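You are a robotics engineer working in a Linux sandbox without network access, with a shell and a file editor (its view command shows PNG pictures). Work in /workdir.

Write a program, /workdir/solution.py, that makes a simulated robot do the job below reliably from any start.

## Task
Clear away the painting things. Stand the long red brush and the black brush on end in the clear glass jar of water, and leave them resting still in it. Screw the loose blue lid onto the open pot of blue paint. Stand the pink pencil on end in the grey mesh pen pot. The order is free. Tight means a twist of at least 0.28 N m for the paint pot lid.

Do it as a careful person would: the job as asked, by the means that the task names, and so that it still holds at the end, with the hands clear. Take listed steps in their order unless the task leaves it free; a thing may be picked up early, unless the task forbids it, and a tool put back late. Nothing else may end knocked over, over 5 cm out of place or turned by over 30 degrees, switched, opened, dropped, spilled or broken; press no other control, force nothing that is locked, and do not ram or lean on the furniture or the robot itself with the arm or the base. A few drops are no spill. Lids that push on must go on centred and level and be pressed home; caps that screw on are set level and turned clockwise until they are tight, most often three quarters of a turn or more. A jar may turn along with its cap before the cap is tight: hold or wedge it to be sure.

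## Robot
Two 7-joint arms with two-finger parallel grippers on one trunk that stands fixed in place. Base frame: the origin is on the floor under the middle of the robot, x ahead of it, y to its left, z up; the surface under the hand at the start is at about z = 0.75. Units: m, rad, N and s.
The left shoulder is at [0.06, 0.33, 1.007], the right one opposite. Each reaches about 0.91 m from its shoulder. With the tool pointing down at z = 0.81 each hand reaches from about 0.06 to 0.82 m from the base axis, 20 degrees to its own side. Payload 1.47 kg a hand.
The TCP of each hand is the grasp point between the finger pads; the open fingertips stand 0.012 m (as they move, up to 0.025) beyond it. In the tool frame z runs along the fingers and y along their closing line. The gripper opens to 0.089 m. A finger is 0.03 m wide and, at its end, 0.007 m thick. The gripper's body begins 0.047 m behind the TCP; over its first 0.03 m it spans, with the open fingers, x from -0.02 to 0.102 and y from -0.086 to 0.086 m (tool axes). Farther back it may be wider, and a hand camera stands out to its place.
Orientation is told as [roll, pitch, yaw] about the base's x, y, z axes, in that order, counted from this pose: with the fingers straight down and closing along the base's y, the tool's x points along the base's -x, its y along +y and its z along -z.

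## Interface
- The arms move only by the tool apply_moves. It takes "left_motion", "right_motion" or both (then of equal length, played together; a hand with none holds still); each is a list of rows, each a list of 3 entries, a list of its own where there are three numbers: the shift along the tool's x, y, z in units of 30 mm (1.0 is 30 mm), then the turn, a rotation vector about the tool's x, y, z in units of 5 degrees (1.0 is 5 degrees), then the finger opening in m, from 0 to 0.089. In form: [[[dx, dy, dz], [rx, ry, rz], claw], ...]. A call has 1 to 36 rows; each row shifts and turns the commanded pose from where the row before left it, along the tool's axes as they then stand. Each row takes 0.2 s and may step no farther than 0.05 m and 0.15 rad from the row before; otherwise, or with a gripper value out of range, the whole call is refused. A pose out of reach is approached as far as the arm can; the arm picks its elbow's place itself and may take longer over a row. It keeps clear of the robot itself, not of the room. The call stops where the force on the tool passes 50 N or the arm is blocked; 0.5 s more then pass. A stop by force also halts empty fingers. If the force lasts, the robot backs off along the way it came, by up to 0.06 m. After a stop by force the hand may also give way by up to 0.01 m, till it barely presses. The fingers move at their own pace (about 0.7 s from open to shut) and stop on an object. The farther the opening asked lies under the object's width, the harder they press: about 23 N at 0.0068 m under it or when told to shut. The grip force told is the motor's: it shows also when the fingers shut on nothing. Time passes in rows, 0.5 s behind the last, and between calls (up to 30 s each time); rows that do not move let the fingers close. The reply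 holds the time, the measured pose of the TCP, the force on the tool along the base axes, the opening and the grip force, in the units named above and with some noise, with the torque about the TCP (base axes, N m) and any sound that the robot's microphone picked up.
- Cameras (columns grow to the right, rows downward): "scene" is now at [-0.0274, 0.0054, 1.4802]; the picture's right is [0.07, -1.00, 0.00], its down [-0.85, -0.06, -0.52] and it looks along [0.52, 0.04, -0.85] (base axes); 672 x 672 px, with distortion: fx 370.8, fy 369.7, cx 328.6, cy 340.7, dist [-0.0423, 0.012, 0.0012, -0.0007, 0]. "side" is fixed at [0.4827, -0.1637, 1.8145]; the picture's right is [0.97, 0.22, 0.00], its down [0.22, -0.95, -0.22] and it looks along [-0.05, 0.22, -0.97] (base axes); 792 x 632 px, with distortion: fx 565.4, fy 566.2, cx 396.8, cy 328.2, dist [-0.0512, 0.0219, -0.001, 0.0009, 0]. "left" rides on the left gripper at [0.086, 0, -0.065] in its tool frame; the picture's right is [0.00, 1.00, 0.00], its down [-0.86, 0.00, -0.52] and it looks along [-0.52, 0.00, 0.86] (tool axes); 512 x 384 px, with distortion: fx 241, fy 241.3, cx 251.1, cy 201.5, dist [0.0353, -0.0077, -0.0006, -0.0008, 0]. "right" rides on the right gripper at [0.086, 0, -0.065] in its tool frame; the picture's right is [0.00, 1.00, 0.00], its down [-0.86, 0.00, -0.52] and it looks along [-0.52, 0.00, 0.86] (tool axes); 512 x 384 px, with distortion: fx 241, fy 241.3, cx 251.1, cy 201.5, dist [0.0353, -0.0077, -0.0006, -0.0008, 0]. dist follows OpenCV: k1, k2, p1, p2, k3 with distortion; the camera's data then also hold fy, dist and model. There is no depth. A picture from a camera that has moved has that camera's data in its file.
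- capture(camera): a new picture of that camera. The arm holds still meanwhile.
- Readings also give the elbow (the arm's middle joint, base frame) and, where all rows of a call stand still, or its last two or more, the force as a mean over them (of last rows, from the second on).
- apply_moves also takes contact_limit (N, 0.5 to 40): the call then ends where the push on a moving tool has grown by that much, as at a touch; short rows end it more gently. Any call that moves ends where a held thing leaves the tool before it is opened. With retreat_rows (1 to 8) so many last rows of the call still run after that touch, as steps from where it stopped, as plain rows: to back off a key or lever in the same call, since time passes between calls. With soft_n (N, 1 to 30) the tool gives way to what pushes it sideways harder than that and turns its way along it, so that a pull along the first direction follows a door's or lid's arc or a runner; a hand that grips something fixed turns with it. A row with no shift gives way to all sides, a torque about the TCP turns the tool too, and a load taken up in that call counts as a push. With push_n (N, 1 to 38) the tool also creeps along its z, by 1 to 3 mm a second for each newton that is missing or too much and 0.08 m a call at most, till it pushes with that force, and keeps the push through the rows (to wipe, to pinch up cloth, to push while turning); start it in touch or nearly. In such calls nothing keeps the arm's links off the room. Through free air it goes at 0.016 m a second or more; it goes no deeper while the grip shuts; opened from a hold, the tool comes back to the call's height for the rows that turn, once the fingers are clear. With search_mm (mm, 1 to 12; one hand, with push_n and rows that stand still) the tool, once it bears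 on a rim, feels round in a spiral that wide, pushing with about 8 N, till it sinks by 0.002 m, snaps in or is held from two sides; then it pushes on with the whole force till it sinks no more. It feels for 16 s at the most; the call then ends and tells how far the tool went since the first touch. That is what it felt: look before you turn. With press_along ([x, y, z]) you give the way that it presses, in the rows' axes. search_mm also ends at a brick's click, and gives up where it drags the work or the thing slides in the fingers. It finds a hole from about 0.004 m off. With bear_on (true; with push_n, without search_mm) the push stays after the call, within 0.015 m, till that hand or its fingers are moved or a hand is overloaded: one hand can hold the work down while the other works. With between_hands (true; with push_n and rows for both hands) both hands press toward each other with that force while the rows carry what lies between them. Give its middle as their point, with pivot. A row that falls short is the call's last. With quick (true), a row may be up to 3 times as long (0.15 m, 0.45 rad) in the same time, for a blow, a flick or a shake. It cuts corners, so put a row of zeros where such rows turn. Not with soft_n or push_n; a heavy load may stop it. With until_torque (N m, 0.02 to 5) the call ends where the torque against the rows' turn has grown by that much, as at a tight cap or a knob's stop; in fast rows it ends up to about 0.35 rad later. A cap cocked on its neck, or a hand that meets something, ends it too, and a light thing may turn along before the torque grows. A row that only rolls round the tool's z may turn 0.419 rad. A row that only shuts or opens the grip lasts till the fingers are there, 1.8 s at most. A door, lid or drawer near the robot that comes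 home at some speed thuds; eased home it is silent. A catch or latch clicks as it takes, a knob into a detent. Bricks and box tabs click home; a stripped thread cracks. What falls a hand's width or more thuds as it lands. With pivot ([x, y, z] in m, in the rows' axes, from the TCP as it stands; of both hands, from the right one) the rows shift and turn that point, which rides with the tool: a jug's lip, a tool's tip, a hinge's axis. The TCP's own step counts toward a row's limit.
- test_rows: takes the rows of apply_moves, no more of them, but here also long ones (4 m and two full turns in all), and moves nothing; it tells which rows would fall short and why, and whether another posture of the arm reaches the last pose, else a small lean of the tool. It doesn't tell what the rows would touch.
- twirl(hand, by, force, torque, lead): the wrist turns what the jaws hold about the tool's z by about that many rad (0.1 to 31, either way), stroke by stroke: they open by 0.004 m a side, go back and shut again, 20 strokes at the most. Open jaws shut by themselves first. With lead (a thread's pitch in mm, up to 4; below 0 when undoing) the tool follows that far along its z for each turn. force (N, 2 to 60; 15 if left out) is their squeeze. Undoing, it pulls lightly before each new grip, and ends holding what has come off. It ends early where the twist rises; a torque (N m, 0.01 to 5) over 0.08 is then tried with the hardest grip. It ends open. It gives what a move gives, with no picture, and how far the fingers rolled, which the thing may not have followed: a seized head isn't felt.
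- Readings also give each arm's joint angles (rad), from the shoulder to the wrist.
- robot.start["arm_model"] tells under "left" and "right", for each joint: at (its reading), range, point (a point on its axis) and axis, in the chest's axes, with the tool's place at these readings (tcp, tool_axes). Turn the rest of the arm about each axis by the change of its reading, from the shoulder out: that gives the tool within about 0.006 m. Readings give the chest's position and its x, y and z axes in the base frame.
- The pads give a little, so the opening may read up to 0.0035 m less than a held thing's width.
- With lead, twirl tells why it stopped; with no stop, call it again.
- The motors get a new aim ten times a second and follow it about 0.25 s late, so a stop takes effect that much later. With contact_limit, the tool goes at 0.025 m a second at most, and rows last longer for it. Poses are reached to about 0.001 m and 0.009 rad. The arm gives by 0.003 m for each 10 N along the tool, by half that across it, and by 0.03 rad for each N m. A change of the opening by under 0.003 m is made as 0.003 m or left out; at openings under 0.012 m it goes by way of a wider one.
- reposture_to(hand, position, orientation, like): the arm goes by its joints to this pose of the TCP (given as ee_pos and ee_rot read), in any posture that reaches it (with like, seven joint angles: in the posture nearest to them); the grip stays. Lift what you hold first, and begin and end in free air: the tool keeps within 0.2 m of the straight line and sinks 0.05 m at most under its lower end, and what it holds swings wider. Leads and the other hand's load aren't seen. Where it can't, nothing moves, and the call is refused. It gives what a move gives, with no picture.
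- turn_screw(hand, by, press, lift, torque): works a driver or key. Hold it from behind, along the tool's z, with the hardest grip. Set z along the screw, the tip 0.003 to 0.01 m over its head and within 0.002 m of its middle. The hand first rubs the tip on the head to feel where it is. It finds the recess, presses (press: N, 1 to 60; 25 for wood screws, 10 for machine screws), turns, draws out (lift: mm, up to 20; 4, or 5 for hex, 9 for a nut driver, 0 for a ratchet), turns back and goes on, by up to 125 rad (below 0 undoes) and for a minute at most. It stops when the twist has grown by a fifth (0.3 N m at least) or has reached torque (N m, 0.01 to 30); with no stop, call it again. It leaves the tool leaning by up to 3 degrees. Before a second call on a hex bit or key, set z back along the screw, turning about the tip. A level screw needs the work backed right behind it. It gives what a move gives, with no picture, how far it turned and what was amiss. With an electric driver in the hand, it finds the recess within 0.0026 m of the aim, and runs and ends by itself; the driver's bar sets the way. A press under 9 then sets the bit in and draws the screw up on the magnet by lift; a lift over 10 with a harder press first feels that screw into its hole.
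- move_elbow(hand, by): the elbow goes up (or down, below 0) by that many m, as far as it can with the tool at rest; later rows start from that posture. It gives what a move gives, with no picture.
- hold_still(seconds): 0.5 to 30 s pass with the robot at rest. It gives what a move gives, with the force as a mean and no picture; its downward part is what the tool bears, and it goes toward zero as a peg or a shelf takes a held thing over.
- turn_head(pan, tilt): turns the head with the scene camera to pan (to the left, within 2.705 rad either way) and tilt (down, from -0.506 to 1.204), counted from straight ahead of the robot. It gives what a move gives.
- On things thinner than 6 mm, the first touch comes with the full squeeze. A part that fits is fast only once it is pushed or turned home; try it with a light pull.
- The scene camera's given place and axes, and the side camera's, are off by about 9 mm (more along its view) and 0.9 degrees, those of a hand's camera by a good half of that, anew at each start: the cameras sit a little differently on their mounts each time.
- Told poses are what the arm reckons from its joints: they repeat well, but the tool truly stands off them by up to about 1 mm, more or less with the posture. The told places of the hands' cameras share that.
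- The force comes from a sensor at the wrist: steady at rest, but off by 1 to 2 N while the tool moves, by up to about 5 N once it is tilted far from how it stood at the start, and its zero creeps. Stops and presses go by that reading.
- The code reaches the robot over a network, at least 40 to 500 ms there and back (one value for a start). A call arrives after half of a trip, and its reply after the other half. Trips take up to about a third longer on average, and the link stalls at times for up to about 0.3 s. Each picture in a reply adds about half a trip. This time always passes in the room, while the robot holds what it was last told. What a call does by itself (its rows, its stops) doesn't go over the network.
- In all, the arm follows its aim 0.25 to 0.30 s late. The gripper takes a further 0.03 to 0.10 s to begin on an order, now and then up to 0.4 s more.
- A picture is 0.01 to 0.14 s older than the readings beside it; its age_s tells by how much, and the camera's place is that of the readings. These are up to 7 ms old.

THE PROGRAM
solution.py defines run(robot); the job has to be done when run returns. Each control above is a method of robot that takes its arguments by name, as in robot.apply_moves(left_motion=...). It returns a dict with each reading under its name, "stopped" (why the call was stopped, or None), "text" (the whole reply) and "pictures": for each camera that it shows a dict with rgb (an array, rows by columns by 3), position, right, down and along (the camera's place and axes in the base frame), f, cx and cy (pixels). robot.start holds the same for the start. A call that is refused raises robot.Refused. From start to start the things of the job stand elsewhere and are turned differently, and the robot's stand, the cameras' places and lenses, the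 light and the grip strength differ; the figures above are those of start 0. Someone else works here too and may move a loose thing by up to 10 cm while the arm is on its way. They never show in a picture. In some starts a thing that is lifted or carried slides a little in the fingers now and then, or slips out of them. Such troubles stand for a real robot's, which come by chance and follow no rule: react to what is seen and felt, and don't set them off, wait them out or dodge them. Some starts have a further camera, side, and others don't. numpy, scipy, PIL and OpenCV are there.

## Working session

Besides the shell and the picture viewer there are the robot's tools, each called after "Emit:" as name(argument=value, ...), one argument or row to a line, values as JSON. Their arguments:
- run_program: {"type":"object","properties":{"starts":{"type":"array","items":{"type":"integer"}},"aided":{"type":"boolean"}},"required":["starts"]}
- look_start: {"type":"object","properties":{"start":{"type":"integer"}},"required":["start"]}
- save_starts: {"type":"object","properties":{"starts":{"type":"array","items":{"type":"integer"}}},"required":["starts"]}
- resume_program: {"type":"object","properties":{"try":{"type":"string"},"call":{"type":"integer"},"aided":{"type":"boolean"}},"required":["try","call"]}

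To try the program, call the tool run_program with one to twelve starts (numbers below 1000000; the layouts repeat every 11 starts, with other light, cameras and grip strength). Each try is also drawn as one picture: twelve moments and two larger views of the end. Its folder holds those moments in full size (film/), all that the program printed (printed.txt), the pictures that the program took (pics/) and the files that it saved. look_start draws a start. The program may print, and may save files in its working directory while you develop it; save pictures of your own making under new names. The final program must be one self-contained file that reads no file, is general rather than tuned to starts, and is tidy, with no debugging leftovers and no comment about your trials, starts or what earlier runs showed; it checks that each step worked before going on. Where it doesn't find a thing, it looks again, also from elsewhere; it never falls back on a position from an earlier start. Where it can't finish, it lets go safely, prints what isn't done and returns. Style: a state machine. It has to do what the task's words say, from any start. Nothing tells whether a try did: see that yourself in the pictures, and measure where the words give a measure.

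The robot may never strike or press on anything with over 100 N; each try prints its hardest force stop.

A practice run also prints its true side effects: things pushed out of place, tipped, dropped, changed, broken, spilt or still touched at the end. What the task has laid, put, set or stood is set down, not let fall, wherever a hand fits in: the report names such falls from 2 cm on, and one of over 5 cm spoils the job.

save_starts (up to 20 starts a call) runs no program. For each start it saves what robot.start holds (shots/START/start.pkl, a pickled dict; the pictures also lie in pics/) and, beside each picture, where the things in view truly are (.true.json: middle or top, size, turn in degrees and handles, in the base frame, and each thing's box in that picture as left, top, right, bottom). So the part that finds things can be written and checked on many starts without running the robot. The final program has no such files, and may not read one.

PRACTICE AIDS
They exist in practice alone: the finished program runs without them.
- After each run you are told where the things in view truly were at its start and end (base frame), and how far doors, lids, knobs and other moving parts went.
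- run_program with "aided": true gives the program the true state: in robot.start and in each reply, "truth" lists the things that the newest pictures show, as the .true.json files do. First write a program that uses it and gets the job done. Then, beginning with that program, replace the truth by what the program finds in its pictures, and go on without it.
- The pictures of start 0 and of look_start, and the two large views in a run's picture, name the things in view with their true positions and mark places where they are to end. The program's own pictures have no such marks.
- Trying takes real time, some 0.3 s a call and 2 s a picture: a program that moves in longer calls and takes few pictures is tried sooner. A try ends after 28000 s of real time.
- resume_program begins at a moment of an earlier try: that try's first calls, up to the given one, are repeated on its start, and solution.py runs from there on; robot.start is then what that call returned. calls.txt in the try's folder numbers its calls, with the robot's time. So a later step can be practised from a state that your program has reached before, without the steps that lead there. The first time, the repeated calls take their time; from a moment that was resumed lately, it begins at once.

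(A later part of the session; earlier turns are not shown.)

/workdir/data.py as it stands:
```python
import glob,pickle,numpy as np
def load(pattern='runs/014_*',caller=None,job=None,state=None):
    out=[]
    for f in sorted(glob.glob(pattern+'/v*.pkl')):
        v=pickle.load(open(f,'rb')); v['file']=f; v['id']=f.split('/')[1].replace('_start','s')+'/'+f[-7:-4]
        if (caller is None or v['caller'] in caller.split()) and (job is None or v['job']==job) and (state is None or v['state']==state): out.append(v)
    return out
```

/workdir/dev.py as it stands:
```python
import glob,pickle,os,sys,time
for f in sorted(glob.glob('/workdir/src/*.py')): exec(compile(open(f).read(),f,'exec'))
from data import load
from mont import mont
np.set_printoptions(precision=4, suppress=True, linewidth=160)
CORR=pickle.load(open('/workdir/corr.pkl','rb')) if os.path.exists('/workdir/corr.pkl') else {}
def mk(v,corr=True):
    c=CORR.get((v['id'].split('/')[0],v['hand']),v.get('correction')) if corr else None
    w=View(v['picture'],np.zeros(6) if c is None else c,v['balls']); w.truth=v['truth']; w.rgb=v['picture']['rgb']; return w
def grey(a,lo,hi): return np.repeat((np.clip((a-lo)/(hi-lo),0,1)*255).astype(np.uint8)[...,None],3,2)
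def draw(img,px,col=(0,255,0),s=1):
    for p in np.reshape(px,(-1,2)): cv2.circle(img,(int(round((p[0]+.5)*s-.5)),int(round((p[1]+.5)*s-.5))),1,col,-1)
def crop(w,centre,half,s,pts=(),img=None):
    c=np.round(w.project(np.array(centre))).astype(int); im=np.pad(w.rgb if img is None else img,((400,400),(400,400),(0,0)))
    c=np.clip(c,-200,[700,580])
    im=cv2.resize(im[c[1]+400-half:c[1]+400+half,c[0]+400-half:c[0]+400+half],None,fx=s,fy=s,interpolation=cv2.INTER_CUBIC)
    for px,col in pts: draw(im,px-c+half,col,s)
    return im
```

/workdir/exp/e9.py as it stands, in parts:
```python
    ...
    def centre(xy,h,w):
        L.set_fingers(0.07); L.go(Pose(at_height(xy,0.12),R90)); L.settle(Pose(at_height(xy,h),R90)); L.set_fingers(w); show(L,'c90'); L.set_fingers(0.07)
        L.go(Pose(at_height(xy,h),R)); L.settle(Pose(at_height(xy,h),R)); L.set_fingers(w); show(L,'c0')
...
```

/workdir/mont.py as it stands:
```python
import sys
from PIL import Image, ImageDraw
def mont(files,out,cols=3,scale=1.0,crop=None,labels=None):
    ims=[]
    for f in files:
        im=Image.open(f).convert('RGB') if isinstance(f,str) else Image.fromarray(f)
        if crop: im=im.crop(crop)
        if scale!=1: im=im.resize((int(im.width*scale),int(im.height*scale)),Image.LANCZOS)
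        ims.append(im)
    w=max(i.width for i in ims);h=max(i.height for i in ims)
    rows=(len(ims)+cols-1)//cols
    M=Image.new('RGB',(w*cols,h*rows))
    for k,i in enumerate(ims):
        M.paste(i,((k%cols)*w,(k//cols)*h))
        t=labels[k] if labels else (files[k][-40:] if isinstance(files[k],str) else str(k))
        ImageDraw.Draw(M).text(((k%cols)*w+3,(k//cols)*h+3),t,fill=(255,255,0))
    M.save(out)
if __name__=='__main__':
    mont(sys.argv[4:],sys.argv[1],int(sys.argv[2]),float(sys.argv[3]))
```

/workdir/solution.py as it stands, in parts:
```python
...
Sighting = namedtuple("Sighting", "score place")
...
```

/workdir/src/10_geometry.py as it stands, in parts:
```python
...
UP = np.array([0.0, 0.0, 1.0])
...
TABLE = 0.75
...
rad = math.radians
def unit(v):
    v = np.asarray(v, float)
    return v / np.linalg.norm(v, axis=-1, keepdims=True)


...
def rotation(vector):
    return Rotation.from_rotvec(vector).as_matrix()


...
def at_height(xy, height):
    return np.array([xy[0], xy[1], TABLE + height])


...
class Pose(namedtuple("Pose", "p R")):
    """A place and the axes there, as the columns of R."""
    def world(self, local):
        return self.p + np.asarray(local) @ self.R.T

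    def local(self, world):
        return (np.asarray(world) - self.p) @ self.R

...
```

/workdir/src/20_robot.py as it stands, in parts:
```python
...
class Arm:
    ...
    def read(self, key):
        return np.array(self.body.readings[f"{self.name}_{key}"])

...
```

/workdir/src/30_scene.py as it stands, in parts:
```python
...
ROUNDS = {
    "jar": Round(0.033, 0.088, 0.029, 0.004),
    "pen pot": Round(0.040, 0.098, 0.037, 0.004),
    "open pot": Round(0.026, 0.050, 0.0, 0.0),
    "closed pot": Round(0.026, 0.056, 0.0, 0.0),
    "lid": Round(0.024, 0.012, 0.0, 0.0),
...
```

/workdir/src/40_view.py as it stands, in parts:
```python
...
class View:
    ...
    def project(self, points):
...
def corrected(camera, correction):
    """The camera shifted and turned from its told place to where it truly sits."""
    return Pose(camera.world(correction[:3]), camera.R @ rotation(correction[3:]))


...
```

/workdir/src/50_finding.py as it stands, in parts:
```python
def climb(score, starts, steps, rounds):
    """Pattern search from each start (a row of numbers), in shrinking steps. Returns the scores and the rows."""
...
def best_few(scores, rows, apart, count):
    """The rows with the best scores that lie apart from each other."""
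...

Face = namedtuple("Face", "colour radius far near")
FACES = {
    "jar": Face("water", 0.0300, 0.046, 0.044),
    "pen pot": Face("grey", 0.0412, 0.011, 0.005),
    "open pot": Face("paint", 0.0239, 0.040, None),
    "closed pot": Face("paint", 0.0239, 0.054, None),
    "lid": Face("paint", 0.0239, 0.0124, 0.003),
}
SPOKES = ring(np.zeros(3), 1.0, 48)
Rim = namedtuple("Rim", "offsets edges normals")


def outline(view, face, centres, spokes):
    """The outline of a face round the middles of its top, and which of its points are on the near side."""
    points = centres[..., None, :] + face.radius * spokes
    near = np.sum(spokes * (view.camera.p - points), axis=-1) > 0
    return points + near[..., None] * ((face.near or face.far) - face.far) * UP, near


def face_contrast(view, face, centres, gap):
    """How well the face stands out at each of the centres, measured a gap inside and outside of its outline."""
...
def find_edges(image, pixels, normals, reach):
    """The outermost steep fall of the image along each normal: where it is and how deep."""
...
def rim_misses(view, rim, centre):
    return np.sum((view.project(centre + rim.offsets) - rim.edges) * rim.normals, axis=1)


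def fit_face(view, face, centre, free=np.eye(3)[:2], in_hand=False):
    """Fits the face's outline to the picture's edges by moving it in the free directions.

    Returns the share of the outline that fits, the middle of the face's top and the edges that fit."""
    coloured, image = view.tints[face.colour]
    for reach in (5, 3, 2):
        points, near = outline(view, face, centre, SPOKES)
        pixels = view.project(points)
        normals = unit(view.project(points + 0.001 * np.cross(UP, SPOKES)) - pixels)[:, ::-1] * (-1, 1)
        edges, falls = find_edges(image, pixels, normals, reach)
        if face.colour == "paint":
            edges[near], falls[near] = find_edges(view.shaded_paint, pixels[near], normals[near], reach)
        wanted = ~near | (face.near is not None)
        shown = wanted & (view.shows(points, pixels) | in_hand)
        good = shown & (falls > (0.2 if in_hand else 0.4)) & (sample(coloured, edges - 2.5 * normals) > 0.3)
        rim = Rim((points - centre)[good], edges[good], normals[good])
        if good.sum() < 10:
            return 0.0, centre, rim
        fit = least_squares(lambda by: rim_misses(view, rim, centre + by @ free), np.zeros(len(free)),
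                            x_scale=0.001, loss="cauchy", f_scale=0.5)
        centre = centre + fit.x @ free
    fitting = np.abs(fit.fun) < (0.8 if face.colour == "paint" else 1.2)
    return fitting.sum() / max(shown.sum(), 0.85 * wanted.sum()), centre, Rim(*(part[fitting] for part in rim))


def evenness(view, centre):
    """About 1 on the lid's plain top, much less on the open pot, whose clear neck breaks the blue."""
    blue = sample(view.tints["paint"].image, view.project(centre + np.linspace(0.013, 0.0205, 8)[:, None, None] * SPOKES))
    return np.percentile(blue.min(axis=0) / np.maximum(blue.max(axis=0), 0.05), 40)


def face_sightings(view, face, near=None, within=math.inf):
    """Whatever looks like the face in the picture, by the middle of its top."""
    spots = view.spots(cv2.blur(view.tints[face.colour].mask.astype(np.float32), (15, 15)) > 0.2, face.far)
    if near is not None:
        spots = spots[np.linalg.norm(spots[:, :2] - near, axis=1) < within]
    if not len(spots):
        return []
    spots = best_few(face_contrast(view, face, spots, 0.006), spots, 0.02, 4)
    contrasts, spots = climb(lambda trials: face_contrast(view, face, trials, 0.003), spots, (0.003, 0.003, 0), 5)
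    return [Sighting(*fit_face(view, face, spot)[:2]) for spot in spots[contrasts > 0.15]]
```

```bash
cd /workdir; python3 - <<'E'
p='src/50_finding.py'; s=open(p).read()
a=s.index("def face_sightings")
s=s[:a]+'''def is_right_blue(view, name, centre):
    """Tells the lid, the open pot and the closed pot apart, by their heights and their tops."""
    height = fit_face(view, FACES[name], centre, np.eye(3)).place[2]
    if abs(height - centre[2]) > 0.003 + 0.03 * np.linalg.norm(view.camera.p - centre):
        return False
    return evenness(view, centre) < 0.85 if name == "open pot" else evenness(view, centre) > 0.66


def find_round(view, name, near=None, least=0.55):
    """The best sighting of the round thing, if need be not far from where it was, or None."""
    face = FACES[name]
    spots = view.spots(cv2.blur(view.tints[face.colour].mask.astype(np.float32), (15, 15)) > 0.2, face.far)
    if near is not None:
        spots = spots[np.linalg.norm(spots[:, :2] - near, axis=1) < FARTHEST_MOVE]
    if not len(spots):
        return None
    spots = best_few(face_contrast(view, face, spots, 0.006), spots, 0.02, 5)
    contrasts, spots = climb(lambda trials: face_contrast(view, face, trials, 0.003), spots, (0.003, 0.003, 0), 5)
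    fits = [fit_face(view, face, spot) for spot in spots[contrasts > 0.15]]
    return best(Sighting(fit.score, fit.place[:2]) for fit in fits
                if fit.score > least and (face.colour != "paint" or is_right_blue(view, name, fit.place)))


def fit_lid(view, guess, on_pot):
    """The middle of the lid's top and the lid's tilt, seen from close by. None if it is not near the guess."""
    face = FACES["closed pot" if on_pot else "lid"]
    starts = guess + np.array(list(itertools.product((-0.008, 0.0, 0.008), repeat=3)))
    _, starts = climb(lambda trials: face_contrast(view, face, trials, 0.003), starts, (0.002,) * 3, 4)
    starts = np.vstack([guess, best_few(face_contrast(view, face, starts, 0.0015), starts, 0.003, 3)])
    fit = best(fit_face(view, face, start, np.eye(3), in_hand=True) for start in starts)
    if fit.score < 0.55 or np.linalg.norm(fit.place - guess) > 0.02:
        return None

    def misses(trial):
        tilted = fit.rim._replace(offsets=fit.rim.offsets @ rotation([*trial[3:], 0]).T)
        return np.append(rim_misses(view, tilted, trial[:3]), trial[3:] / rad(3))

    tilted = least_squares(misses, [*fit.place, 0, 0], x_scale=[0.001] * 3 + [0.02] * 2, loss="cauchy", f_scale=0.5).x
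    return Disc(fit.place, np.linalg.norm(tilted[3:]))


def fit_mount(views, lid):
    """How the camera sits off its told place, from views of the lid. None if they do not agree."""
    rims = []
    for view in views:
        spots = view.spots(view.tints["paint"].mask, FACES["lid"].far)
        spots = spots[np.linalg.norm(spots[:, :2] - lid, axis=1) < 0.04]
        if not len(spots):
            return None
        fit = fit_face(view, FACES["lid"], best_few(face_contrast(view, FACES["lid"], spots, 0.004), spots, 0, 1)[0], np.eye(3))
        if fit.score < 0.7:
            return None
        rims.append(fit.rim)

    def misses(trial):
        for view in views:
            view.camera = corrected(view.told, trial[:6])
        top = at_height(trial[6:], FACES["lid"].far)
        return np.concatenate([rim_misses(view, rim, top) for view, rim in zip(views, rims)] + [trial[:6] / MOUNT_SPREAD])

    fit = least_squares(misses, [0] * 6 + [*lid], x_scale=[*MOUNT_SPREAD, 0.004, 0.004], loss="soft_l1")
    return fit.x[:6] if np.std(fit.fun) < 1.0 else None
'''
s=s.replace('''Rim = namedtuple("Rim", "offsets edges normals")
''','''MOUNT_SPREAD = np.array([0.002] * 3 + [0.003] * 3)
Rim = namedtuple("Rim", "offsets edges normals")
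Fit = namedtuple("Fit", "score place rim")
Disc = namedtuple("Disc", "centre tilt")
''')
s=s.replace("            return 0.0, centre, rim\n","            return Fit(0.0, centre, rim)\n")
s=s.replace("    return fitting.sum() / max(shown.sum(), 0.85 * wanted.sum()), centre, Rim(*(part[fitting] for part in rim))","    return Fit(fitting.sum() / max(shown.sum(), 0.85 * wanted.sum()), centre, rim)")
s=s.replace("the middle of the face's top and the edges that fit.","the middle of the face's top and the edges found.")
s='''FARTHEST_MOVE = 0.13


def best(sightings):
    return max(filter(None, sightings), key=lambda seen: seen.score, default=None)


'''+s
s=s.replace('''"closed pot": Face("paint", 0.0239, 0.054, None)''','''"closed pot": Face("paint", 0.0237, 0.0544, None)''').replace('''"lid": Face("paint", 0.0239, 0.0124, 0.003)''','''"lid": Face("paint", 0.0238, 0.0124, 0.003)''')
open(p,'w').write(s)
E
cat > v/t_mount.py <<'E'
import sys; sys.path.insert(0,'/workdir')
from dev import *
import dev
from collections import defaultdict
V=load(sys.argv[1],state='calibrate'); G=defaultdict(list)
for v in V: G[v['id'].split('/')[0],v['hand']].append(v)
out=dict(CORR); A=[]
for key,vs in G.items():
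    W=[mk(v,False) for v in vs]; lid=find_round(W[-6],'lid'); c=fit_mount(W[-5:],lid.place); out[key]=c
    T=vs[-1]['truth']['lid']['centre']; e=np.mean([find_round(w,'lid').place for w in W[-5:]],0)-T[:2]
    A.append(np.r_[c[:3]*1e3,np.degrees(c[3:]),e*1e3])
    if len(sys.argv)>2: print(key,round(lid.score,2),np.round(A[-1],1))
print(np.mean(A,0),np.std(A,0)); pickle.dump(out,open('corr.pkl','wb'))
E
cat > v/t_seat.py <<'E'
import sys; sys.path.insert(0,'/workdir')
from dev import *
V=load(sys.argv[1],caller='seat _is_seated _check_lid'); A=[];B=[]
for v in V:
    w=mk(v); a=v['arms'][v['hand']]; T=Pose(a['p'],a['R']); tl=np.array(v['truth']['lid']['centre'])+.0064*UP
    if v['caller']=='seat':
        g=T.world([0,0,.0115]); d=fit_lid(w,g,False); d2=fit_lid(w,g,True); tp=np.array(v['truth']['pot']['centre']); s=find_round(w,'open pot',tp[:2]+.003)
        fr=fit_face(w,FACES['open pot'],at_height(s.place,.04),np.eye(3))
        rel=lambda l,p:np.r_[(l[:2]-p[:2])-(tl-tp)[:2],0]@T.R*1e3
        A.append(np.r_[rel(d.centre,s.place)[:2],rel(d.centre,fr.place)[:2],rel(d2.centre,s.place)[:2],rel(d2.centre,fr.place)[:2]])
        print(v['id'],'lid err',np.round((d.centre-tl)@T.R*1e3,1),np.round((d2.centre-tl)@T.R*1e3,1),'tilt %.1f %.1f'%(np.degrees(d.tilt),np.degrees(d2.tilt)),'pot %.2f'%s.score,np.round(A[-1],1))
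    else:
        d=fit_lid(w,T.world([0,0,.0115]) if v['caller']=='_is_seated' else at_height(v['rounds']['closed pot'],.054),True)
        B.append((v['id'],v['caller'],v['state'],d and np.round((d.centre-tl)*1e3,1),d and round((d.centre[2]-TABLE)*1e3,1),round((tl[2]-TABLE)*1e3,1),d and round(np.degrees(d.tilt),1)))
print(np.mean(A,0),np.std(A,0))
for b in sorted(B,key=lambda b:b[1:3]): print(*b)
E
python3 v/t_mount.py 'runs/01[24]_*'; python3 v/t_seat.py 'runs/01[24]_*'
```

```text
[ 0.3336  1.0121  0.3164 -0.0347  0.1251 -0.03   -0.034  -0.3961] [3.3807 3.5546 5.685  0.2078 0.3234 0.2533 0.5718 0.7982]Traceback (most recent call last):
  File "/workdir/v/t_seat.py", line 8, in <module>
    fr=fit_face(w,FACES['open pot'],at_height(s.place,.04),np.eye(3))
                                              ^^^^^^^
AttributeError: 'NoneType' object has no attribute 'place'
```

```bash
cd /workdir; python3 - <<'E'
p='v/t_seat.py'; s=open(p).read()
s=s.replace("        fr=fit_face","        if s is None: print(v['id'],'NO POT',fit_face(w,FACES['open pot'],at_height(tp,.04))[:2]); continue\n        fr=fit_face")
open(p,'w').write(s)
E
python3 v/t_seat.py 'runs/01[24]_*'
```

```text
012s2/017 NO POT (np.float64(0.7857142857142857), array([ 0.5552, -0.0608,  0.79  ]))
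012s7/017 lid err [ 0.6 -0.6 -1.2] [-2.5 -0.8  0.8] tilt 3.9 1.0 pot 0.62 [-0.3  0.4  0.2  0.4 -3.4  0.2 -2.9  0.2]
012s7/019 lid err [ 1.  -1.2 -1.4] [-1.6 -1.4  0.3] tilt 3.5 0.8 pot 0.62 [ 0.4 -0.3  0.8 -0.3 -2.2 -0.5 -1.8 -0.5]
012s7/021 lid err [ 1.  -0.5 -1.4] [-1.8 -0.7  0.4] tilt 3.1 0.9 pot 0.55 [ 0.7  0.4  0.9  0.4 -2.1  0.2 -1.9  0.2]
014s11/017 NO POT (np.float64(0.7241379310344828), array([0.6901, 0.089 , 0.79  ]))
014s11/019 NO POT (np.float64(0.7241379310344828), array([0.6896, 0.0888, 0.79  ]))
014s12/017 lid err [ 0.3  0.  -1.1] [-3.3 -0.1  1.3] tilt 2.4 0.2 pot 0.62 [ 0.4 -0.   0.5 -0.  -3.2 -0.2 -3.1 -0.2]
014s12/019 lid err [ 0.8  0.3 -1.4] [-3.3  0.2  1.3] tilt 2.8 0.4 pot 0.62 [ 1.1  0.7  1.3  0.7 -3.   0.6 -2.9  0.6]
014s14/017 lid err [ 0.9 -0.2 -2.4] [-2.3  0.3 -0.5] tilt 2.0 1.0 pot 0.68 [ 1.2 -0.5  1.6 -0.5 -2.  -0.1 -1.6 -0.1]
014s14/019 lid err [ 0.9  0.2 -2.5] [-2.4  0.7 -0.5] tilt 2.4 0.9 pot 0.71 [ 1.9 -0.5  1.4 -0.5 -1.4  0.  -1.9  0. ]
014s15/017 lid err [ 0.8 -0.7 -1.6] [-2.7 -0.9  0.7] tilt 2.6 0.8 pot 0.62 [ 1.9 -1.   1.1 -0.9 -1.6 -1.1 -2.5 -1.1]
014s16/017 NO POT (np.float64(0.6785714285714286), array([0.4624, 0.0415, 0.79  ]))
014s17/017 NO POT (np.float64(0.6551724137931034), array([ 0.5291, -0.0286,  0.79  ]))
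014s18/017 NO POT (np.float64(0.75), array([0.375 , 0.0403, 0.79  ]))
014s19/017 NO POT (np.float64(0.6071428571428571), array([0.3932, 0.0925, 0.79  ]))
014s20/017 lid err [ 1.8 -0.4 -1.1] [-1.6 -0.8  1.1] tilt 2.7 0.5 pot 0.61 [ 1.   0.3  0.9  0.2 -2.4 -0.2 -2.5 -0.2]
014s21/017 lid err [ 0.7  1.5 -0.6] [-3.7  1.   2. ] tilt 3.0 0.4 pot 0.71 [ 0.8  0.7  1.1  0.7 -3.7  0.2 -3.3  0.2]
[ 0.9163  0.0164  0.9685  0.0237 -2.4947 -0.0981 -2.4425 -0.0908] [0.6308 0.5451 0.4045 0.5408 0.7234 0.4525 0.5748 0.4469]
012s2/019 _check_lid start_thread [-0.4  0.1  0.4] 54.8 54.4 0.3
012s7/023 _check_lid start_thread [0.9 0.8 0.3] 54.7 54.4 0.2
014s11/021 _check_lid start_thread [-0.2  0.   1.4] 55.8 54.4 0.6
014s12/021 _check_lid start_thread [ 0.  -0.7  0.4] 55.8 55.4 0.2
014s14/021 _check_lid start_thread [ 0.1 -0.2  0.7] 55.1 54.4 0.4
014s15/019 _check_lid start_thread [-0.5 -1.8  1.1] 55.5 54.4 0.6
014s16/019 _check_lid start_thread [-0.9  0.   1.2] 55.6 54.4 0.5
014s17/019 _check_lid start_thread [0.  1.6 1.2] 55.6 54.4 0.4
014s18/019 _check_lid start_thread [-0.  -0.4  0.4] 54.8 54.4 0.4
014s19/019 _check_lid start_thread [-0.1 -0.2  0.6] 55.0 54.4 0.5
014s20/019 _check_lid start_thread [0.5 0.4 0.8] 55.2 54.4 0.1
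014s21/019 _check_lid start_thread [-0.3 -0.2  0.6] 55.0 54.4 0.6
012s2/022 _check_lid tighten [ 0.1  0.1 -1.3] 53.1 54.4 0.3
012s7/026 _check_lid tighten [ 0.3  0.7 -0.6] 53.8 54.4 0.8
014s11/024 _check_lid tighten [ 0.4 -1.4 -0.8] 53.6 54.4 0.5
014s12/024 _check_lid tighten [ 0.2  1.  -0.1] 54.3 54.4 0.4
014s14/024 _check_lid tighten [ 1.4 -0.5 -1. ] 53.4 54.4 0.5
014s15/022 _check_lid tighten [-0.9 -1.9 -1.1] 53.3 54.4 0.4
014s16/022 _check_lid tighten [ 0.5 -0.4  0. ] 54.4 54.4 0.6
014s17/022 _check_lid tighten [ 0.1 -0.7 -0.6] 53.8 54.4 0.4
014s18/022 _check_lid tighten [ 0.5  0.  -1. ] 53.4 54.4 0.6
014s19/022 _check_lid tighten [ 0.  -0.2  0.5] 54.9 54.4 0.3
014s20/022 _check_lid tighten [-1.   0.6 -0.4] 54.0 54.4 0.1
014s21/022 _check_lid tighten [-0.6 -2.3 -1.7] 52.7 54.4 0.5
012s2/018 _is_seated seat_lid [-3.9 -2.3 -1.4] 55.0 56.4 1.6
012s7/018 _is_seated seat_lid [-2.9  0.8 -0.8] 61.6 62.4 3.5
012s7/020 _is_seated seat_lid [-2.   1.1 -1. ] 61.4 62.4 3.2
012s7/022 _is_seated seat_lid [-2.2  0.5 -1.4] 56.0 57.4 3.2
014s11/018 _is_seated seat_lid [-0.2 -1.8 -0.5] 61.9 62.4 0.2
014s11/020 _is_seated seat_lid [ 0.6 -2.2 -1. ] 56.4 57.4 0.4
014s12/018 _is_seated seat_lid [-1.9 -1.9 -0.6] 60.8 61.4 0.2
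014s12/020 _is_seated seat_lid [-2.2 -1.6 -1.4] 56.0 57.4 0.3
014s14/018 _is_seated seat_lid [-1.2 -0.5 -0.1] 62.3 62.4 1.0
014s14/020 _is_seated seat_lid [-1.7 -0.7 -0.1] 57.3 57.4 0.9
014s15/018 _is_seated seat_lid [-2.3 -1.2 -0.9] 56.5 57.4 0.9
014s16/018 _is_seated seat_lid [-1.5  0.5 -0.6] 56.8 57.4 0.6
014s17/018 _is_seated seat_lid [-1.2  0.2 -0.3] 57.1 57.4 0.7
014s18/018 _is_seated seat_lid [-2.7 -1.2 -1.2] 56.2 57.4 0.9
014s19/018 _is_seated seat_lid [-3.9 -1.7 -3. ] 54.4 57.4 1.5
014s20/018 _is_seated seat_lid [-1.8  0.1 -1.7] 55.7 57.4 1.0
014s21/018 _is_seated seat_lid [-2.  -1.7 -1.7] 55.7 57.4 0.3
```

```bash
cd /workdir; cat > v/m3.py <<'E'
import sys; sys.path.insert(0,'/workdir')
from dev import *
V=load('runs/01[24]_*',caller='seat'); ims=[]; R=[]
for v in V:
    w=mk(v); a=v['arms'][v['hand']]; T=Pose(a['p'],a['R']); tl=np.array(v['truth']['lid']['centre'])+.0064*UP
    f=FACES['lid']._replace(near=.0004); S=SPOKES@T.R.T*[1,1,0]; S=unit(S)
    P,near=outline(w,f,tl,S); px=w.project(P); n=unit(w.project(P+.001*np.cross(UP,S))-px)[:,::-1]*(-1,1)
    e,s=find_edges(w.tints['paint'].image,px,n,4); e2,s2=find_edges(w.shaded_paint,px,n,4)
    R.append((np.sum((e-px)*n,1),np.sum((e2-px)*n,1),s,s2))
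    ims.append(crop(w,tl-.004*UP,62,3.6,[(px,(0,255,0)),(e,(255,0,0)),(e2,(255,255,0))]))
R=np.array(R)
for k in range(0,48,2): print(k*7.5,near[k],np.round(np.median(R[:,:,k],0),2),np.round(np.std(R[:,:2,k],0),2))
mont(ims[::2][:8],'v/a.png',4)
E
python3 v/m3.py
```

```text
0.0 True [-1.22 -0.51  0.5   0.24] [2.91 2.49]
15.0 True [-1.33 -1.68  0.91  0.85] [2.21 2.53]
30.0 True [-2.08 -2.17  1.54  1.86] [1.86 2.38]
45.0 True [-2.23 -2.25  1.69  2.23] [1.39 1.39]
60.0 True [-1.61 -1.7   1.61  2.2 ] [1.55 1.49]
75.0 True [-0.21  1.15  0.51  0.35] [2.68 2.66]
90.0 False [0.45 0.81 0.48 0.2 ] [2.94 2.26]
105.0 False [0.05 0.89 0.49 0.28] [2.03 2.13]
120.0 False [0.59 0.83 0.68 1.46] [1.48 1.64]
135.0 False [1.18 1.51 0.91 1.53] [1.16 1.1 ]
150.0 False [1.44 1.82 1.   1.39] [1.1  0.76]
165.0 False [1.49 1.84 0.92 1.5 ] [1.07 0.78]
180.0 False [1.44 2.11 0.76 1.32] [1.03 0.87]
195.0 False [1.6  2.05 0.75 0.44] [1.13 1.27]
210.0 False [1.6  2.08 0.9  0.46] [1.28 1.53]
225.0 False [1.19 2.39 0.88 0.44] [1.37 1.68]
240.0 False [0.77 1.38 0.8  0.48] [1.63 1.75]
255.0 False [0.19 0.6  0.7  0.46] [1.83 2.05]
270.0 False [-0.52 -0.42  0.6   0.41] [2.35 2.05]
285.0 False [-0.1   1.04  0.67  0.4 ] [2.06 2.58]
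300.0 True [-1.46 -0.32  1.24  1.64] [1.71 2.49]
315.0 True [-1.67 -2.44  1.3   1.79] [2.26 1.43]
330.0 True [-0.96 -2.2   1.24  1.51] [2.55 2.76]
345.0 True [-1.21 -1.62  0.79  0.7 ] [2.61 2.49]
```

View /workdir/v/a.png

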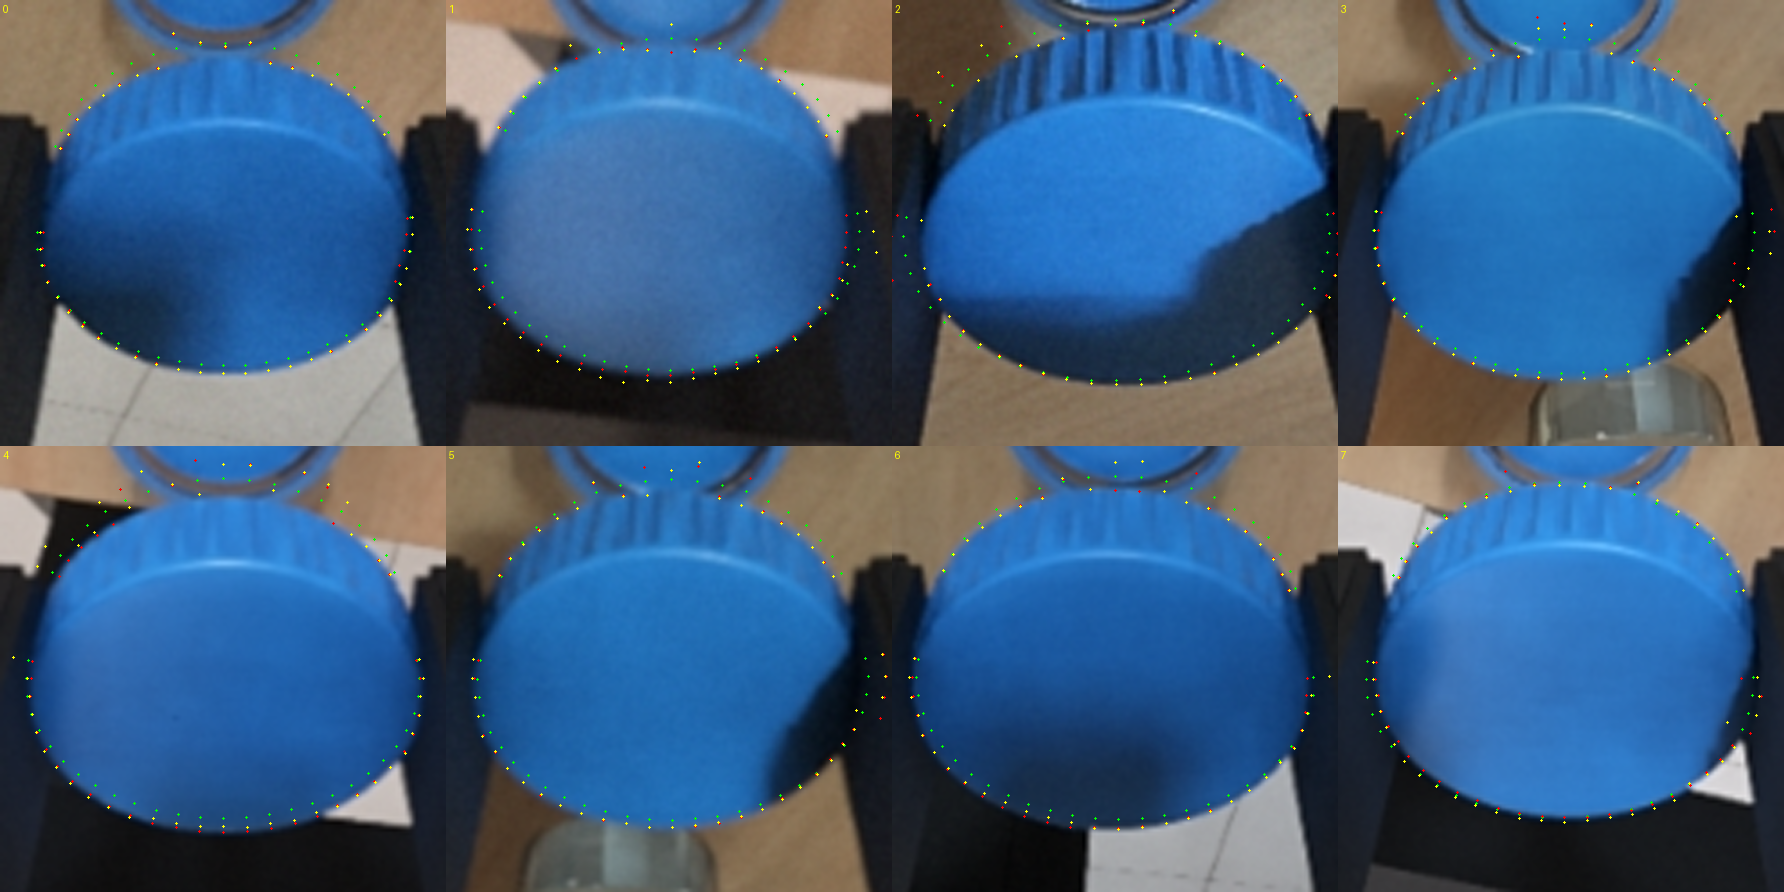

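```bash
cd /workdir; cat > v/m3.py <<'E'
import sys; sys.path.insert(0,'/workdir')
from dev import *
V=load('runs/01[24]_*',caller='seat'); D=[]
for v in V:
    w=mk(v); a=v['arms'][v['hand']]; T=Pose(a['p'],a['R']); tl=np.array(v['truth']['lid']['centre'])+.006*UP
    c=fit_lid(w,tl,False).centre
    f=FACES['lid']._replace(near=.0014); S=SPOKES@T.R.T*[1,1,0]; S=unit(S); c=tl+(c-tl)*.7
    P,near=outline(w,f,c,S); px=w.project(P); n=unit(w.project(P+.001*np.cross(UP,S))-px)[:,::-1]*(-1,1)
    e,s=find_edges(w.tints['paint'].image,px,n,3); e2,s2=find_edges(w.shaded_paint,px,n,3); e[near]=e2[near]; s[near]=s2[near]
    ang=np.degrees(np.arctan2(np.abs(SPOKES[:,1]),SPOKES[:,0]))
    D.append((w,T,tl,S,near,e,n,(s>.3)&(ang>22),ang))
for lo,hi in ((0,0),(66,110),(66,125)):
    def one(d,sh):
        w,T,tl,S,near,e,n,ok,ang=d; ok=ok&~((ang>lo)&(ang<hi))
        return least_squares(lambda c:np.sum((w.project(c+sh[0]*S-near[:,None]*sh[1]*UP)-e)*n,1)[ok],tl,x_scale=.001,loss='cauchy',f_scale=.5)
    for h in (.009,.010,.011,.012,.013):
        Q=[one(d,(.0238,h)) for d in D]; E=[(q.x-d[2])@d[1].R*1e3 for q,d in zip(Q,D)]
        print(lo,hi,h,'cost %.1f'%sum(q.cost for q in Q),np.round(np.mean(E,0),2),np.round(np.std(E,0),2))
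print(np.round([d[1].local(d[2])*1e3 for d in D],1).T)
E
python3 v/m3.py
```

```text
0 0 0.009 cost 79.9 [ 1.25  0.13 -1.97] [0.61 0.8  0.52]
0 0 0.01 cost 58.2 [ 0.33  0.11 -1.37] [0.63 0.78 0.51]
0 0 0.011 cost 40.7 [-0.64  0.13 -0.75] [0.72 0.79 0.42]
0 0 0.012 cost 32.8 [-1.54  0.12 -0.19] [0.73 0.81 0.45]
0 0 0.013 cost 35.3 [-2.38  0.05  0.34] [0.73 0.81 0.55]
66 110 0.009 cost 35.4 [ 1.58  0.08 -2.25] [0.63 0.76 0.51]
66 110 0.01 cost 25.4 [ 0.56  0.06 -1.58] [0.65 0.76 0.51]
66 110 0.011 cost 19.0 [-0.44  0.05 -0.93] [0.68 0.77 0.52]
66 110 0.012 cost 17.5 [-1.44  0.04 -0.28] [0.72 0.79 0.52]
66 110 0.013 cost 19.7 [-2.45  0.01  0.38] [0.76 0.81 0.55]
66 125 0.009 cost 25.3 [ 1.67  0.06 -2.35] [0.64 0.75 0.52]
66 125 0.01 cost 17.5 [ 0.63  0.05 -1.66] [0.65 0.76 0.52]
66 125 0.011 cost 13.2 [-0.38  0.04 -1.  ] [0.68 0.77 0.53]
66 125 0.012 cost 13.5 [-1.37  0.02 -0.35] [0.71 0.78 0.55]
66 125 0.013 cost 17.2 [-2.38 -0.    0.32] [0.74 0.8  0.58]
[[-0.3  0.3 -0.5 -0.5 -0.3  0.8 -0.4 -0.4  0.9  0.6  0.1 -0.2  0.7  0.2  0.4 -0.3  0.5]
 [-0.1 -0.3  0.6 -0.1 -0.4  0.4  0.5 -0.1 -0.2 -0.2  0.4 -0.1  0.3  0.4 -0.5 -0.2 -0.7]
 [11.1 11.5 11.9 11.6 11.3 11.2 11.3 11.7 12.1 10.9 11.3 10.3 11.3 11.5 11.9 11.1 11.5]]
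```

```bash
cd /workdir; python3 - <<'E'
p='src/50_finding.py'; s=open(p).read()
a=s.index('Face = namedtuple'); b=s.index('SPOKES = ')
s=s[:a]+'''# A face is a level disc: the height of its far edge, and how far under that its near edge shows, if it does.
Face = namedtuple("Face", "colour radius height skirt")
FACES = {
    "jar": Face("water", 0.0300, 0.045, 0.002),
    "pen pot": Face("grey", 0.0412, 0.010, 0.006),
    "open pot": Face("paint", 0.0239, 0.039, None),
    "closed pot": Face("paint", 0.0238, 0.0533, None),
    "lid": Face("paint", 0.0238, 0.0113, 0.0094),
}
HELD_LID = FACES["lid"]._replace(skirt=0.0115)
'''+s[b:]
s=s.replace("return points + near[..., None] * ((face.near or face.far) - face.far) * UP, near","return points - near[..., None] * (face.skirt or 0.0) * UP, near")
s=s.replace("face.near is not None","face.skirt is not None").replace("face.far","face.height").replace('FACES["lid"].far','FACES["lid"].height')
s=s.replace('''face = FACES["closed pot" if on_pot else "lid"]''','''face = FACES["closed pot"] if on_pot else HELD_LID''')
s=s.replace("return Disc(fit.place, np","return Disc(fit.place + (ROUNDS[\"lid\"].height - HELD_LID.height) * UP, np")
s=s.replace("""    spots = best_few(face_contrast(view, face, spots, 0.006), spots, 0.02, 5)
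""","""    spots = best_few(face_contrast(view, face, spots, 0.006), spots, 0.02, 5)
    if near is not None:
        spots = np.vstack([spots, at_height(near, face.height)])
""")
open(p,'w').write(s)
E
sed -i 's/f\.far/f.height/g' v/t_round.py; sed -i 's/+.0064\*UP/+.006*UP/; s/at_height(s.place,.04)/at_height(s.place,.039)/' v/t_seat.py
python3 v/t_mount.py 'runs/01[24]_*'; python3 v/t_seat.py 'runs/01[24]_*' | grep -v _check_lid
```

```text
[ 0.3289  0.447   1.2613 -0.033   0.1259 -0.0293  0.0129 -0.3387] [3.3788 3.5495 5.6877 0.2091 0.3231 0.2531 0.5882 0.7668]
012s2/017 lid err [-2.2  0.2  0.4] [-4.1  0.1  1.5] tilt 0.4 1.3 pot 0.79 [-2.6  0.4 -2.2  0.4 -4.4  0.2 -4.   0.2]
012s7/017 lid err [-1.1 -0.7  0. ] [-2.8 -0.8  1.1] tilt 1.6 1.0 pot 0.62 [-2.1  0.3 -1.6  0.3 -3.8  0.1 -3.3  0.2]
012s7/019 lid err [-0.6 -1.4 -0.3] [-2.  -1.5  0.6] tilt 1.5 0.7 pot 0.62 [-1.3 -0.4 -0.8 -0.4 -2.7 -0.5 -2.2 -0.5]
012s7/021 lid err [-0.8 -0.6 -0.1] [-2.2 -0.7  0.8] tilt 1.4 0.9 pot 0.55 [-1.2  0.3 -0.9  0.3 -2.6  0.2 -2.3  0.2]
014s11/017 lid err [-0.9  1.7  0. ] [-2.5  1.7  0.9] tilt 0.7 0.3 pot 0.72 [-1.5  0.8 -1.   0.7 -3.1  0.7 -2.6  0.7]
014s11/019 lid err [-1.8  0.7  0.5] [-2.8  0.7  1.1] tilt 0.4 0.3 pot 0.72 [-1.9  0.1 -1.5  0.  -3.   0.  -2.6  0. ]
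014s12/017 lid err [-1.5  0.1  0.1] [-3.6 -0.1  1.6] tilt 1.0 0.2 pot 0.62 [-1.4  0.  -1.3  0.  -3.5 -0.2 -3.4 -0.2]
014s12/019 lid err [-1.2  0.5 -0.1] [-3.7  0.2  1.6] tilt 1.4 0.4 pot 0.62 [-0.9  0.9 -0.7  0.9 -3.4  0.6 -3.2  0.6]
014s14/017 lid err [-1.7  0.2 -0.8] [-2.7  0.3 -0.2] tilt 0.7 1.0 pot 0.68 [-1.5 -0.1 -0.9 -0.1 -2.5 -0.1 -1.9 -0.1]
014s14/019 lid err [-1.   0.4 -1.3] [-2.8  0.7 -0.2] tilt 0.8 0.9 pot 0.71 [-0.2 -0.3 -0.6 -0.3 -1.9  0.  -2.3  0. ]
014s15/017 lid err [-1.2 -0.7 -0.2] [-3.  -0.9  1. ] tilt 0.7 0.7 pot 0.62 [-0.1 -1.  -0.9 -1.  -2.  -1.2 -2.8 -1.1]
014s16/017 NO POT (np.float64(0.6896551724137931), array([0.4633, 0.0417, 0.79  ]))
014s17/017 NO POT (np.float64(0.6896551724137931), array([ 0.53  , -0.0285,  0.79  ]))
014s18/017 NO POT (np.float64(0.75), array([0.376 , 0.0403, 0.79  ]))
014s19/017 lid err [ 0.2  1.  -0.1] [-3.6  0.4  2.5] tilt 0.9 1.2 pot 0.61 [-0.8  0.2 -0.2  0.2 -4.6 -0.4 -4.1 -0.4]
014s20/017 lid err [-0.2 -0.6  0.2] [-2.  -0.9  1.4] tilt 0.8 0.6 pot 0.61 [-1.1 -0.  -1.1 -0.  -2.8 -0.3 -2.8 -0.3]
014s21/017 lid err [-1.7  1.4  0.8] [-4.1  1.   2.3] tilt 1.1 0.4 pot 0.71 [-1.7  0.6 -1.3  0.6 -4.1  0.2 -3.7  0.2]
[-1.305   0.1136 -1.0822  0.1174 -3.1697 -0.0392 -2.9469 -0.0354] [0.6466 0.4705 0.4649 0.4643 0.8247 0.455  0.6561 0.4468]
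012s2/018 _is_seated seat_lid [-4.2 -2.4 -1.7] 54.3 56.0 1.6
012s7/018 _is_seated seat_lid [-3.   0.8 -1. ] 61.0 62.0 3.6
012s7/020 _is_seated seat_lid [-2.   1.1 -1.4] 60.6 62.0 2.6
012s7/022 _is_seated seat_lid [-2.4  0.5 -1.7] 55.3 57.0 3.1
014s11/018 _is_seated seat_lid [-0.4 -2.2 -0.8] 61.2 62.0 0.2
014s11/020 _is_seated seat_lid [ 0.4 -2.4 -1.2] 55.8 57.0 0.4
014s12/018 _is_seated seat_lid [-2.2 -2.1 -1. ] 60.0 61.0 0.2
014s12/020 _is_seated seat_lid [-2.5 -1.8 -1.7] 55.3 57.0 0.3
014s14/018 _is_seated seat_lid [-1.6 -0.6 -0.4] 61.6 62.0 1.0
014s14/020 _is_seated seat_lid [-1.9 -0.7 -0.4] 56.6 57.0 0.9
014s15/018 _is_seated seat_lid [-2.6 -1.3 -1.2] 55.8 57.0 0.9
014s16/018 _is_seated seat_lid [-1.8  0.4 -1. ] 56.0 57.0 0.6
014s17/018 _is_seated seat_lid [-1.5  0.2 -0.6] 56.4 57.0 0.7
014s18/018 _is_seated seat_lid [-3.1 -1.2 -1.5] 55.5 57.0 0.9
014s19/018 _is_seated seat_lid [-4.4 -1.8 -3.3] 53.7 57.0 1.5
014s20/018 _is_seated seat_lid [-2.1 -0.1 -2. ] 55.0 57.0 1.0
014s21/018 _is_seated seat_lid [-2.3 -1.9 -2. ] 55.0 57.0 0.3
```

```bash
cd /workdir; python3 - <<'E'
p='src/50_finding.py'; s=open(p).read()
a=s.index('# A face is'); b=s.index('SPOKES = ')
s=s[:a]+'''# A face is a level disc at a height. Its near edge shows a skirt lower, and is not always a sharp one.
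Face = namedtuple("Face", "colour radius height skirt sharp_all_round")
FACES = {
    "jar": Face("water", 0.0300, 0.045, 0.002, True),
    "pen pot": Face("grey", 0.0412, 0.010, 0.006, True),
    "open pot": Face("paint", 0.0239, 0.039, 0.006, False),
    "closed pot": Face("paint", 0.0238, 0.0533, 0.020, False),
    "lid": Face("paint", 0.0238, 0.0113, 0.0094, True),
}
LID_IN_FINGERS = FACES["lid"]._replace(radius=0.0236, skirt=0.011)
LID_IN_FINGERS_ON_POT = FACES["closed pot"]._replace(radius=0.0232)
'''+s[b:]
s=s.replace("(face.skirt or 0.0)","face.skirt").replace("(face.skirt is not None)","face.sharp_all_round")
s=s.replace('''    face = FACES["closed pot"] if on_pot else HELD_LID\n''','').replace("def fit_lid(view, guess, on_pot)","def fit_lid(view, guess, face)")
s=s.replace('(ROUNDS["lid"].height - HELD_LID.height) * UP','(ROUNDS["lid"].height - FACES["lid"].height) * UP')
open(p,'w').write(s)
E
sed -i "s/fit_lid(w,g,False)/fit_lid(w,g,LID_IN_FINGERS)/; s/fit_lid(w,g,True)/fit_lid(w,g,LID_IN_FINGERS_ON_POT)/; s/,.054),True)/,.054),LID_IN_FINGERS_ON_POT if v['caller']=='_is_seated' else FACES['closed pot'])/" v/t_seat.py
python3 v/t_seat.py 'runs/01[24]_*' | grep -v ' tighten'
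```

```text
012s2/017 lid err [-1.   0.3 -0.5] [-1.7  0.1 -0.4] tilt 0.7 1.3 pot 0.79 [-1.3  0.4 -1.   0.4 -2.   0.2 -1.7  0.2]
012s7/017 lid err [-0.1 -0.7 -0.9] [-0.7 -0.8 -0.9] tilt 2.0 1.0 pot 0.62 [-1.   0.3 -0.5  0.3 -1.6  0.2 -1.1  0.2]
012s7/019 lid err [ 0.4 -1.3 -1.1] [ 0.1 -1.4 -1.4] tilt 1.7 0.6 pot 0.62 [-0.3 -0.4  0.1 -0.4 -0.6 -0.5 -0.1 -0.4]
012s7/021 lid err [ 0.2 -0.6 -1. ] [-0.1 -0.7 -1.2] tilt 1.9 0.8 pot 0.55 [-0.2  0.4  0.1  0.4 -0.5  0.2 -0.2  0.3]
014s11/017 lid err [ 0.2  1.7 -0.8] [-0.4  1.6 -0.7] tilt 1.0 0.3 pot 0.72 [-0.4  0.7  0.1  0.7 -1.   0.6 -0.5  0.6]
014s11/019 lid err [-0.7  0.6 -0.3] [-0.8  0.6 -0.6] tilt 0.6 0.3 pot 0.72 [-0.9  0.  -0.5 -0.  -0.9 -0.  -0.5 -0. ]
014s12/017 lid err [-0.4  0.1 -0.8] [-1.5 -0.2 -0.4] tilt 1.3 0.2 pot 0.62 [-0.4  0.  -0.2  0.  -1.4 -0.2 -1.3 -0.2]
014s12/019 lid err [-0.1  0.4 -1. ] [-1.5  0.2 -0.4] tilt 1.5 0.4 pot 0.62 [ 0.2  0.9  0.4  0.9 -1.3  0.6 -1.1  0.6]
014s14/017 lid err [-0.1  0.  -2. ] [-0.5  0.3 -2. ] tilt 0.9 1.0 pot 0.68 [ 0.1 -0.4  0.7 -0.3 -0.3 -0.1  0.2 -0.1]
014s14/019 lid err [ 0.1  0.4 -2.2] [-0.6  0.8 -2. ] tilt 0.9 0.9 pot 0.71 [ 1.  -0.3  0.6 -0.3  0.3  0.  -0.1  0.1]
014s15/017 lid err [-0.1 -0.7 -1.1] [-0.8 -0.9 -1. ] tilt 0.8 0.7 pot 0.62 [ 0.9 -1.   0.1 -0.9  0.2 -1.2 -0.6 -1.1]
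014s16/017 lid err [ 1.4 -0.2 -1.6] [ 0.3 -0.2 -1.3] tilt 1.7 0.6 pot 0.68 [ 0.9  0.1  1.1  0.1 -0.3  0.2 -0.   0.2]
014s17/017 lid err [ 0.2 -0.6 -1.6] [ 0.4 -0.6 -2.1] tilt 1.2 0.9 pot 0.66 [-0.  -0.2 -0.3 -0.2  0.2 -0.3 -0.  -0.3]
014s18/017 lid err [ 0.   0.4 -0.7] [-0.9  0.2 -0.5] tilt 1.6 0.1 pot 0.75 [ 0.  -0.4  0.5 -0.3 -0.9 -0.5 -0.4 -0.5]
014s19/017 lid err [ 1.3  1.1 -1. ] [-1.4  0.5  0.6] tilt 1.3 1.2 pot 0.61 [ 0.3  0.2  0.9  0.2 -2.4 -0.3 -1.8 -0.3]
014s20/017 lid err [ 0.9 -0.5 -0.8] [ 0.4 -0.6 -0.8] tilt 1.1 0.6 pot 0.61 [ 0.1  0.1  0.   0.1 -0.5 -0.  -0.5 -0. ]
014s21/017 lid err [-0.6  1.4 -0. ] [-1.8  1.1  0.5] tilt 1.5 0.4 pot 0.71 [-0.6  0.6 -0.2  0.6 -1.9  0.3 -1.4  0.3]
[-0.0972  0.0611  0.1127  0.066  -0.8718 -0.0407 -0.6619 -0.0358] [0.6344 0.4559 0.5196 0.449  0.7927 0.4233 0.6087 0.4137]
012s2/019 _check_lid start_thread [-0.   0.1 -0.2] 53.8 54.0 0.3
012s7/023 _check_lid start_thread [ 1.2  0.7 -0.3] 53.7 54.0 0.2
014s11/021 _check_lid start_thread [0.1 0.2 0.9] 54.9 54.0 0.6
014s12/021 _check_lid start_thread [ 0.4 -0.7 -0.2] 54.8 55.0 0.2
014s14/021 _check_lid start_thread [ 0.5 -0.2  0.1] 54.1 54.0 0.4
014s15/019 _check_lid start_thread [-0.2 -1.7  0.5] 54.5 54.0 0.6
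014s16/019 _check_lid start_thread [-0.6 -0.   0.7] 54.7 54.0 0.5
014s17/019 _check_lid start_thread [0.4 1.5 0.6] 54.6 54.0 0.3
014s18/019 _check_lid start_thread [ 0.3 -0.5 -0.1] 53.9 54.0 0.4
014s19/019 _check_lid start_thread [ 0.2 -0.2 -0. ] 54.0 54.0 0.5
014s20/019 _check_lid start_thread [0.9 0.4 0.2] 54.2 54.0 0.1
014s21/019 _check_lid start_thread [ 0.1 -0.2  0. ] 54.0 54.0 0.6
012s2/018 _is_seated seat_lid [-2.  -1.6  0.2] 56.2 56.0 1.5
012s7/018 _is_seated seat_lid [-1.1  1.1  0.9] 62.9 62.0 3.4
012s7/020 _is_seated seat_lid [-0.3  1.4  0.6] 62.6 62.0 3.3
012s7/022 _is_seated seat_lid [-0.3  0.8  0.3] 57.3 57.0 3.0
014s11/018 _is_seated seat_lid [ 0.6 -0.3  0.8] 62.8 62.0 0.1
014s11/020 _is_seated seat_lid [ 1.4 -0.6  0.5] 57.5 57.0 0.4
014s12/018 _is_seated seat_lid [-0.3 -1.   1.1] 62.1 61.0 0.2
014s12/020 _is_seated seat_lid [-0.7 -0.7  0.3] 57.3 57.0 0.3
014s14/018 _is_seated seat_lid [ 0.6 -0.2  1.4] 63.4 62.0 1.0
014s14/020 _is_seated seat_lid [ 0.2 -0.4  1.4] 58.4 57.0 0.9
014s15/018 _is_seated seat_lid [-0.7 -0.3  0.8] 57.8 57.0 0.9
014s16/018 _is_seated seat_lid [0.4 1.  1. ] 58.0 57.0 0.6
014s17/018 _is_seated seat_lid [0.6 0.4 1.3] 58.3 57.0 0.7
014s18/018 _is_seated seat_lid [-0.8 -1.   0.4] 57.4 57.0 0.9
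014s19/018 _is_seated seat_lid [-2.4 -1.2 -1.5] 55.5 57.0 1.5
014s20/018 _is_seated seat_lid [-0.   0.9  0.2] 57.2 57.0 1.0
014s21/018 _is_seated seat_lid [-0.3 -0.9 -0.2] 56.8 57.0 0.3
```

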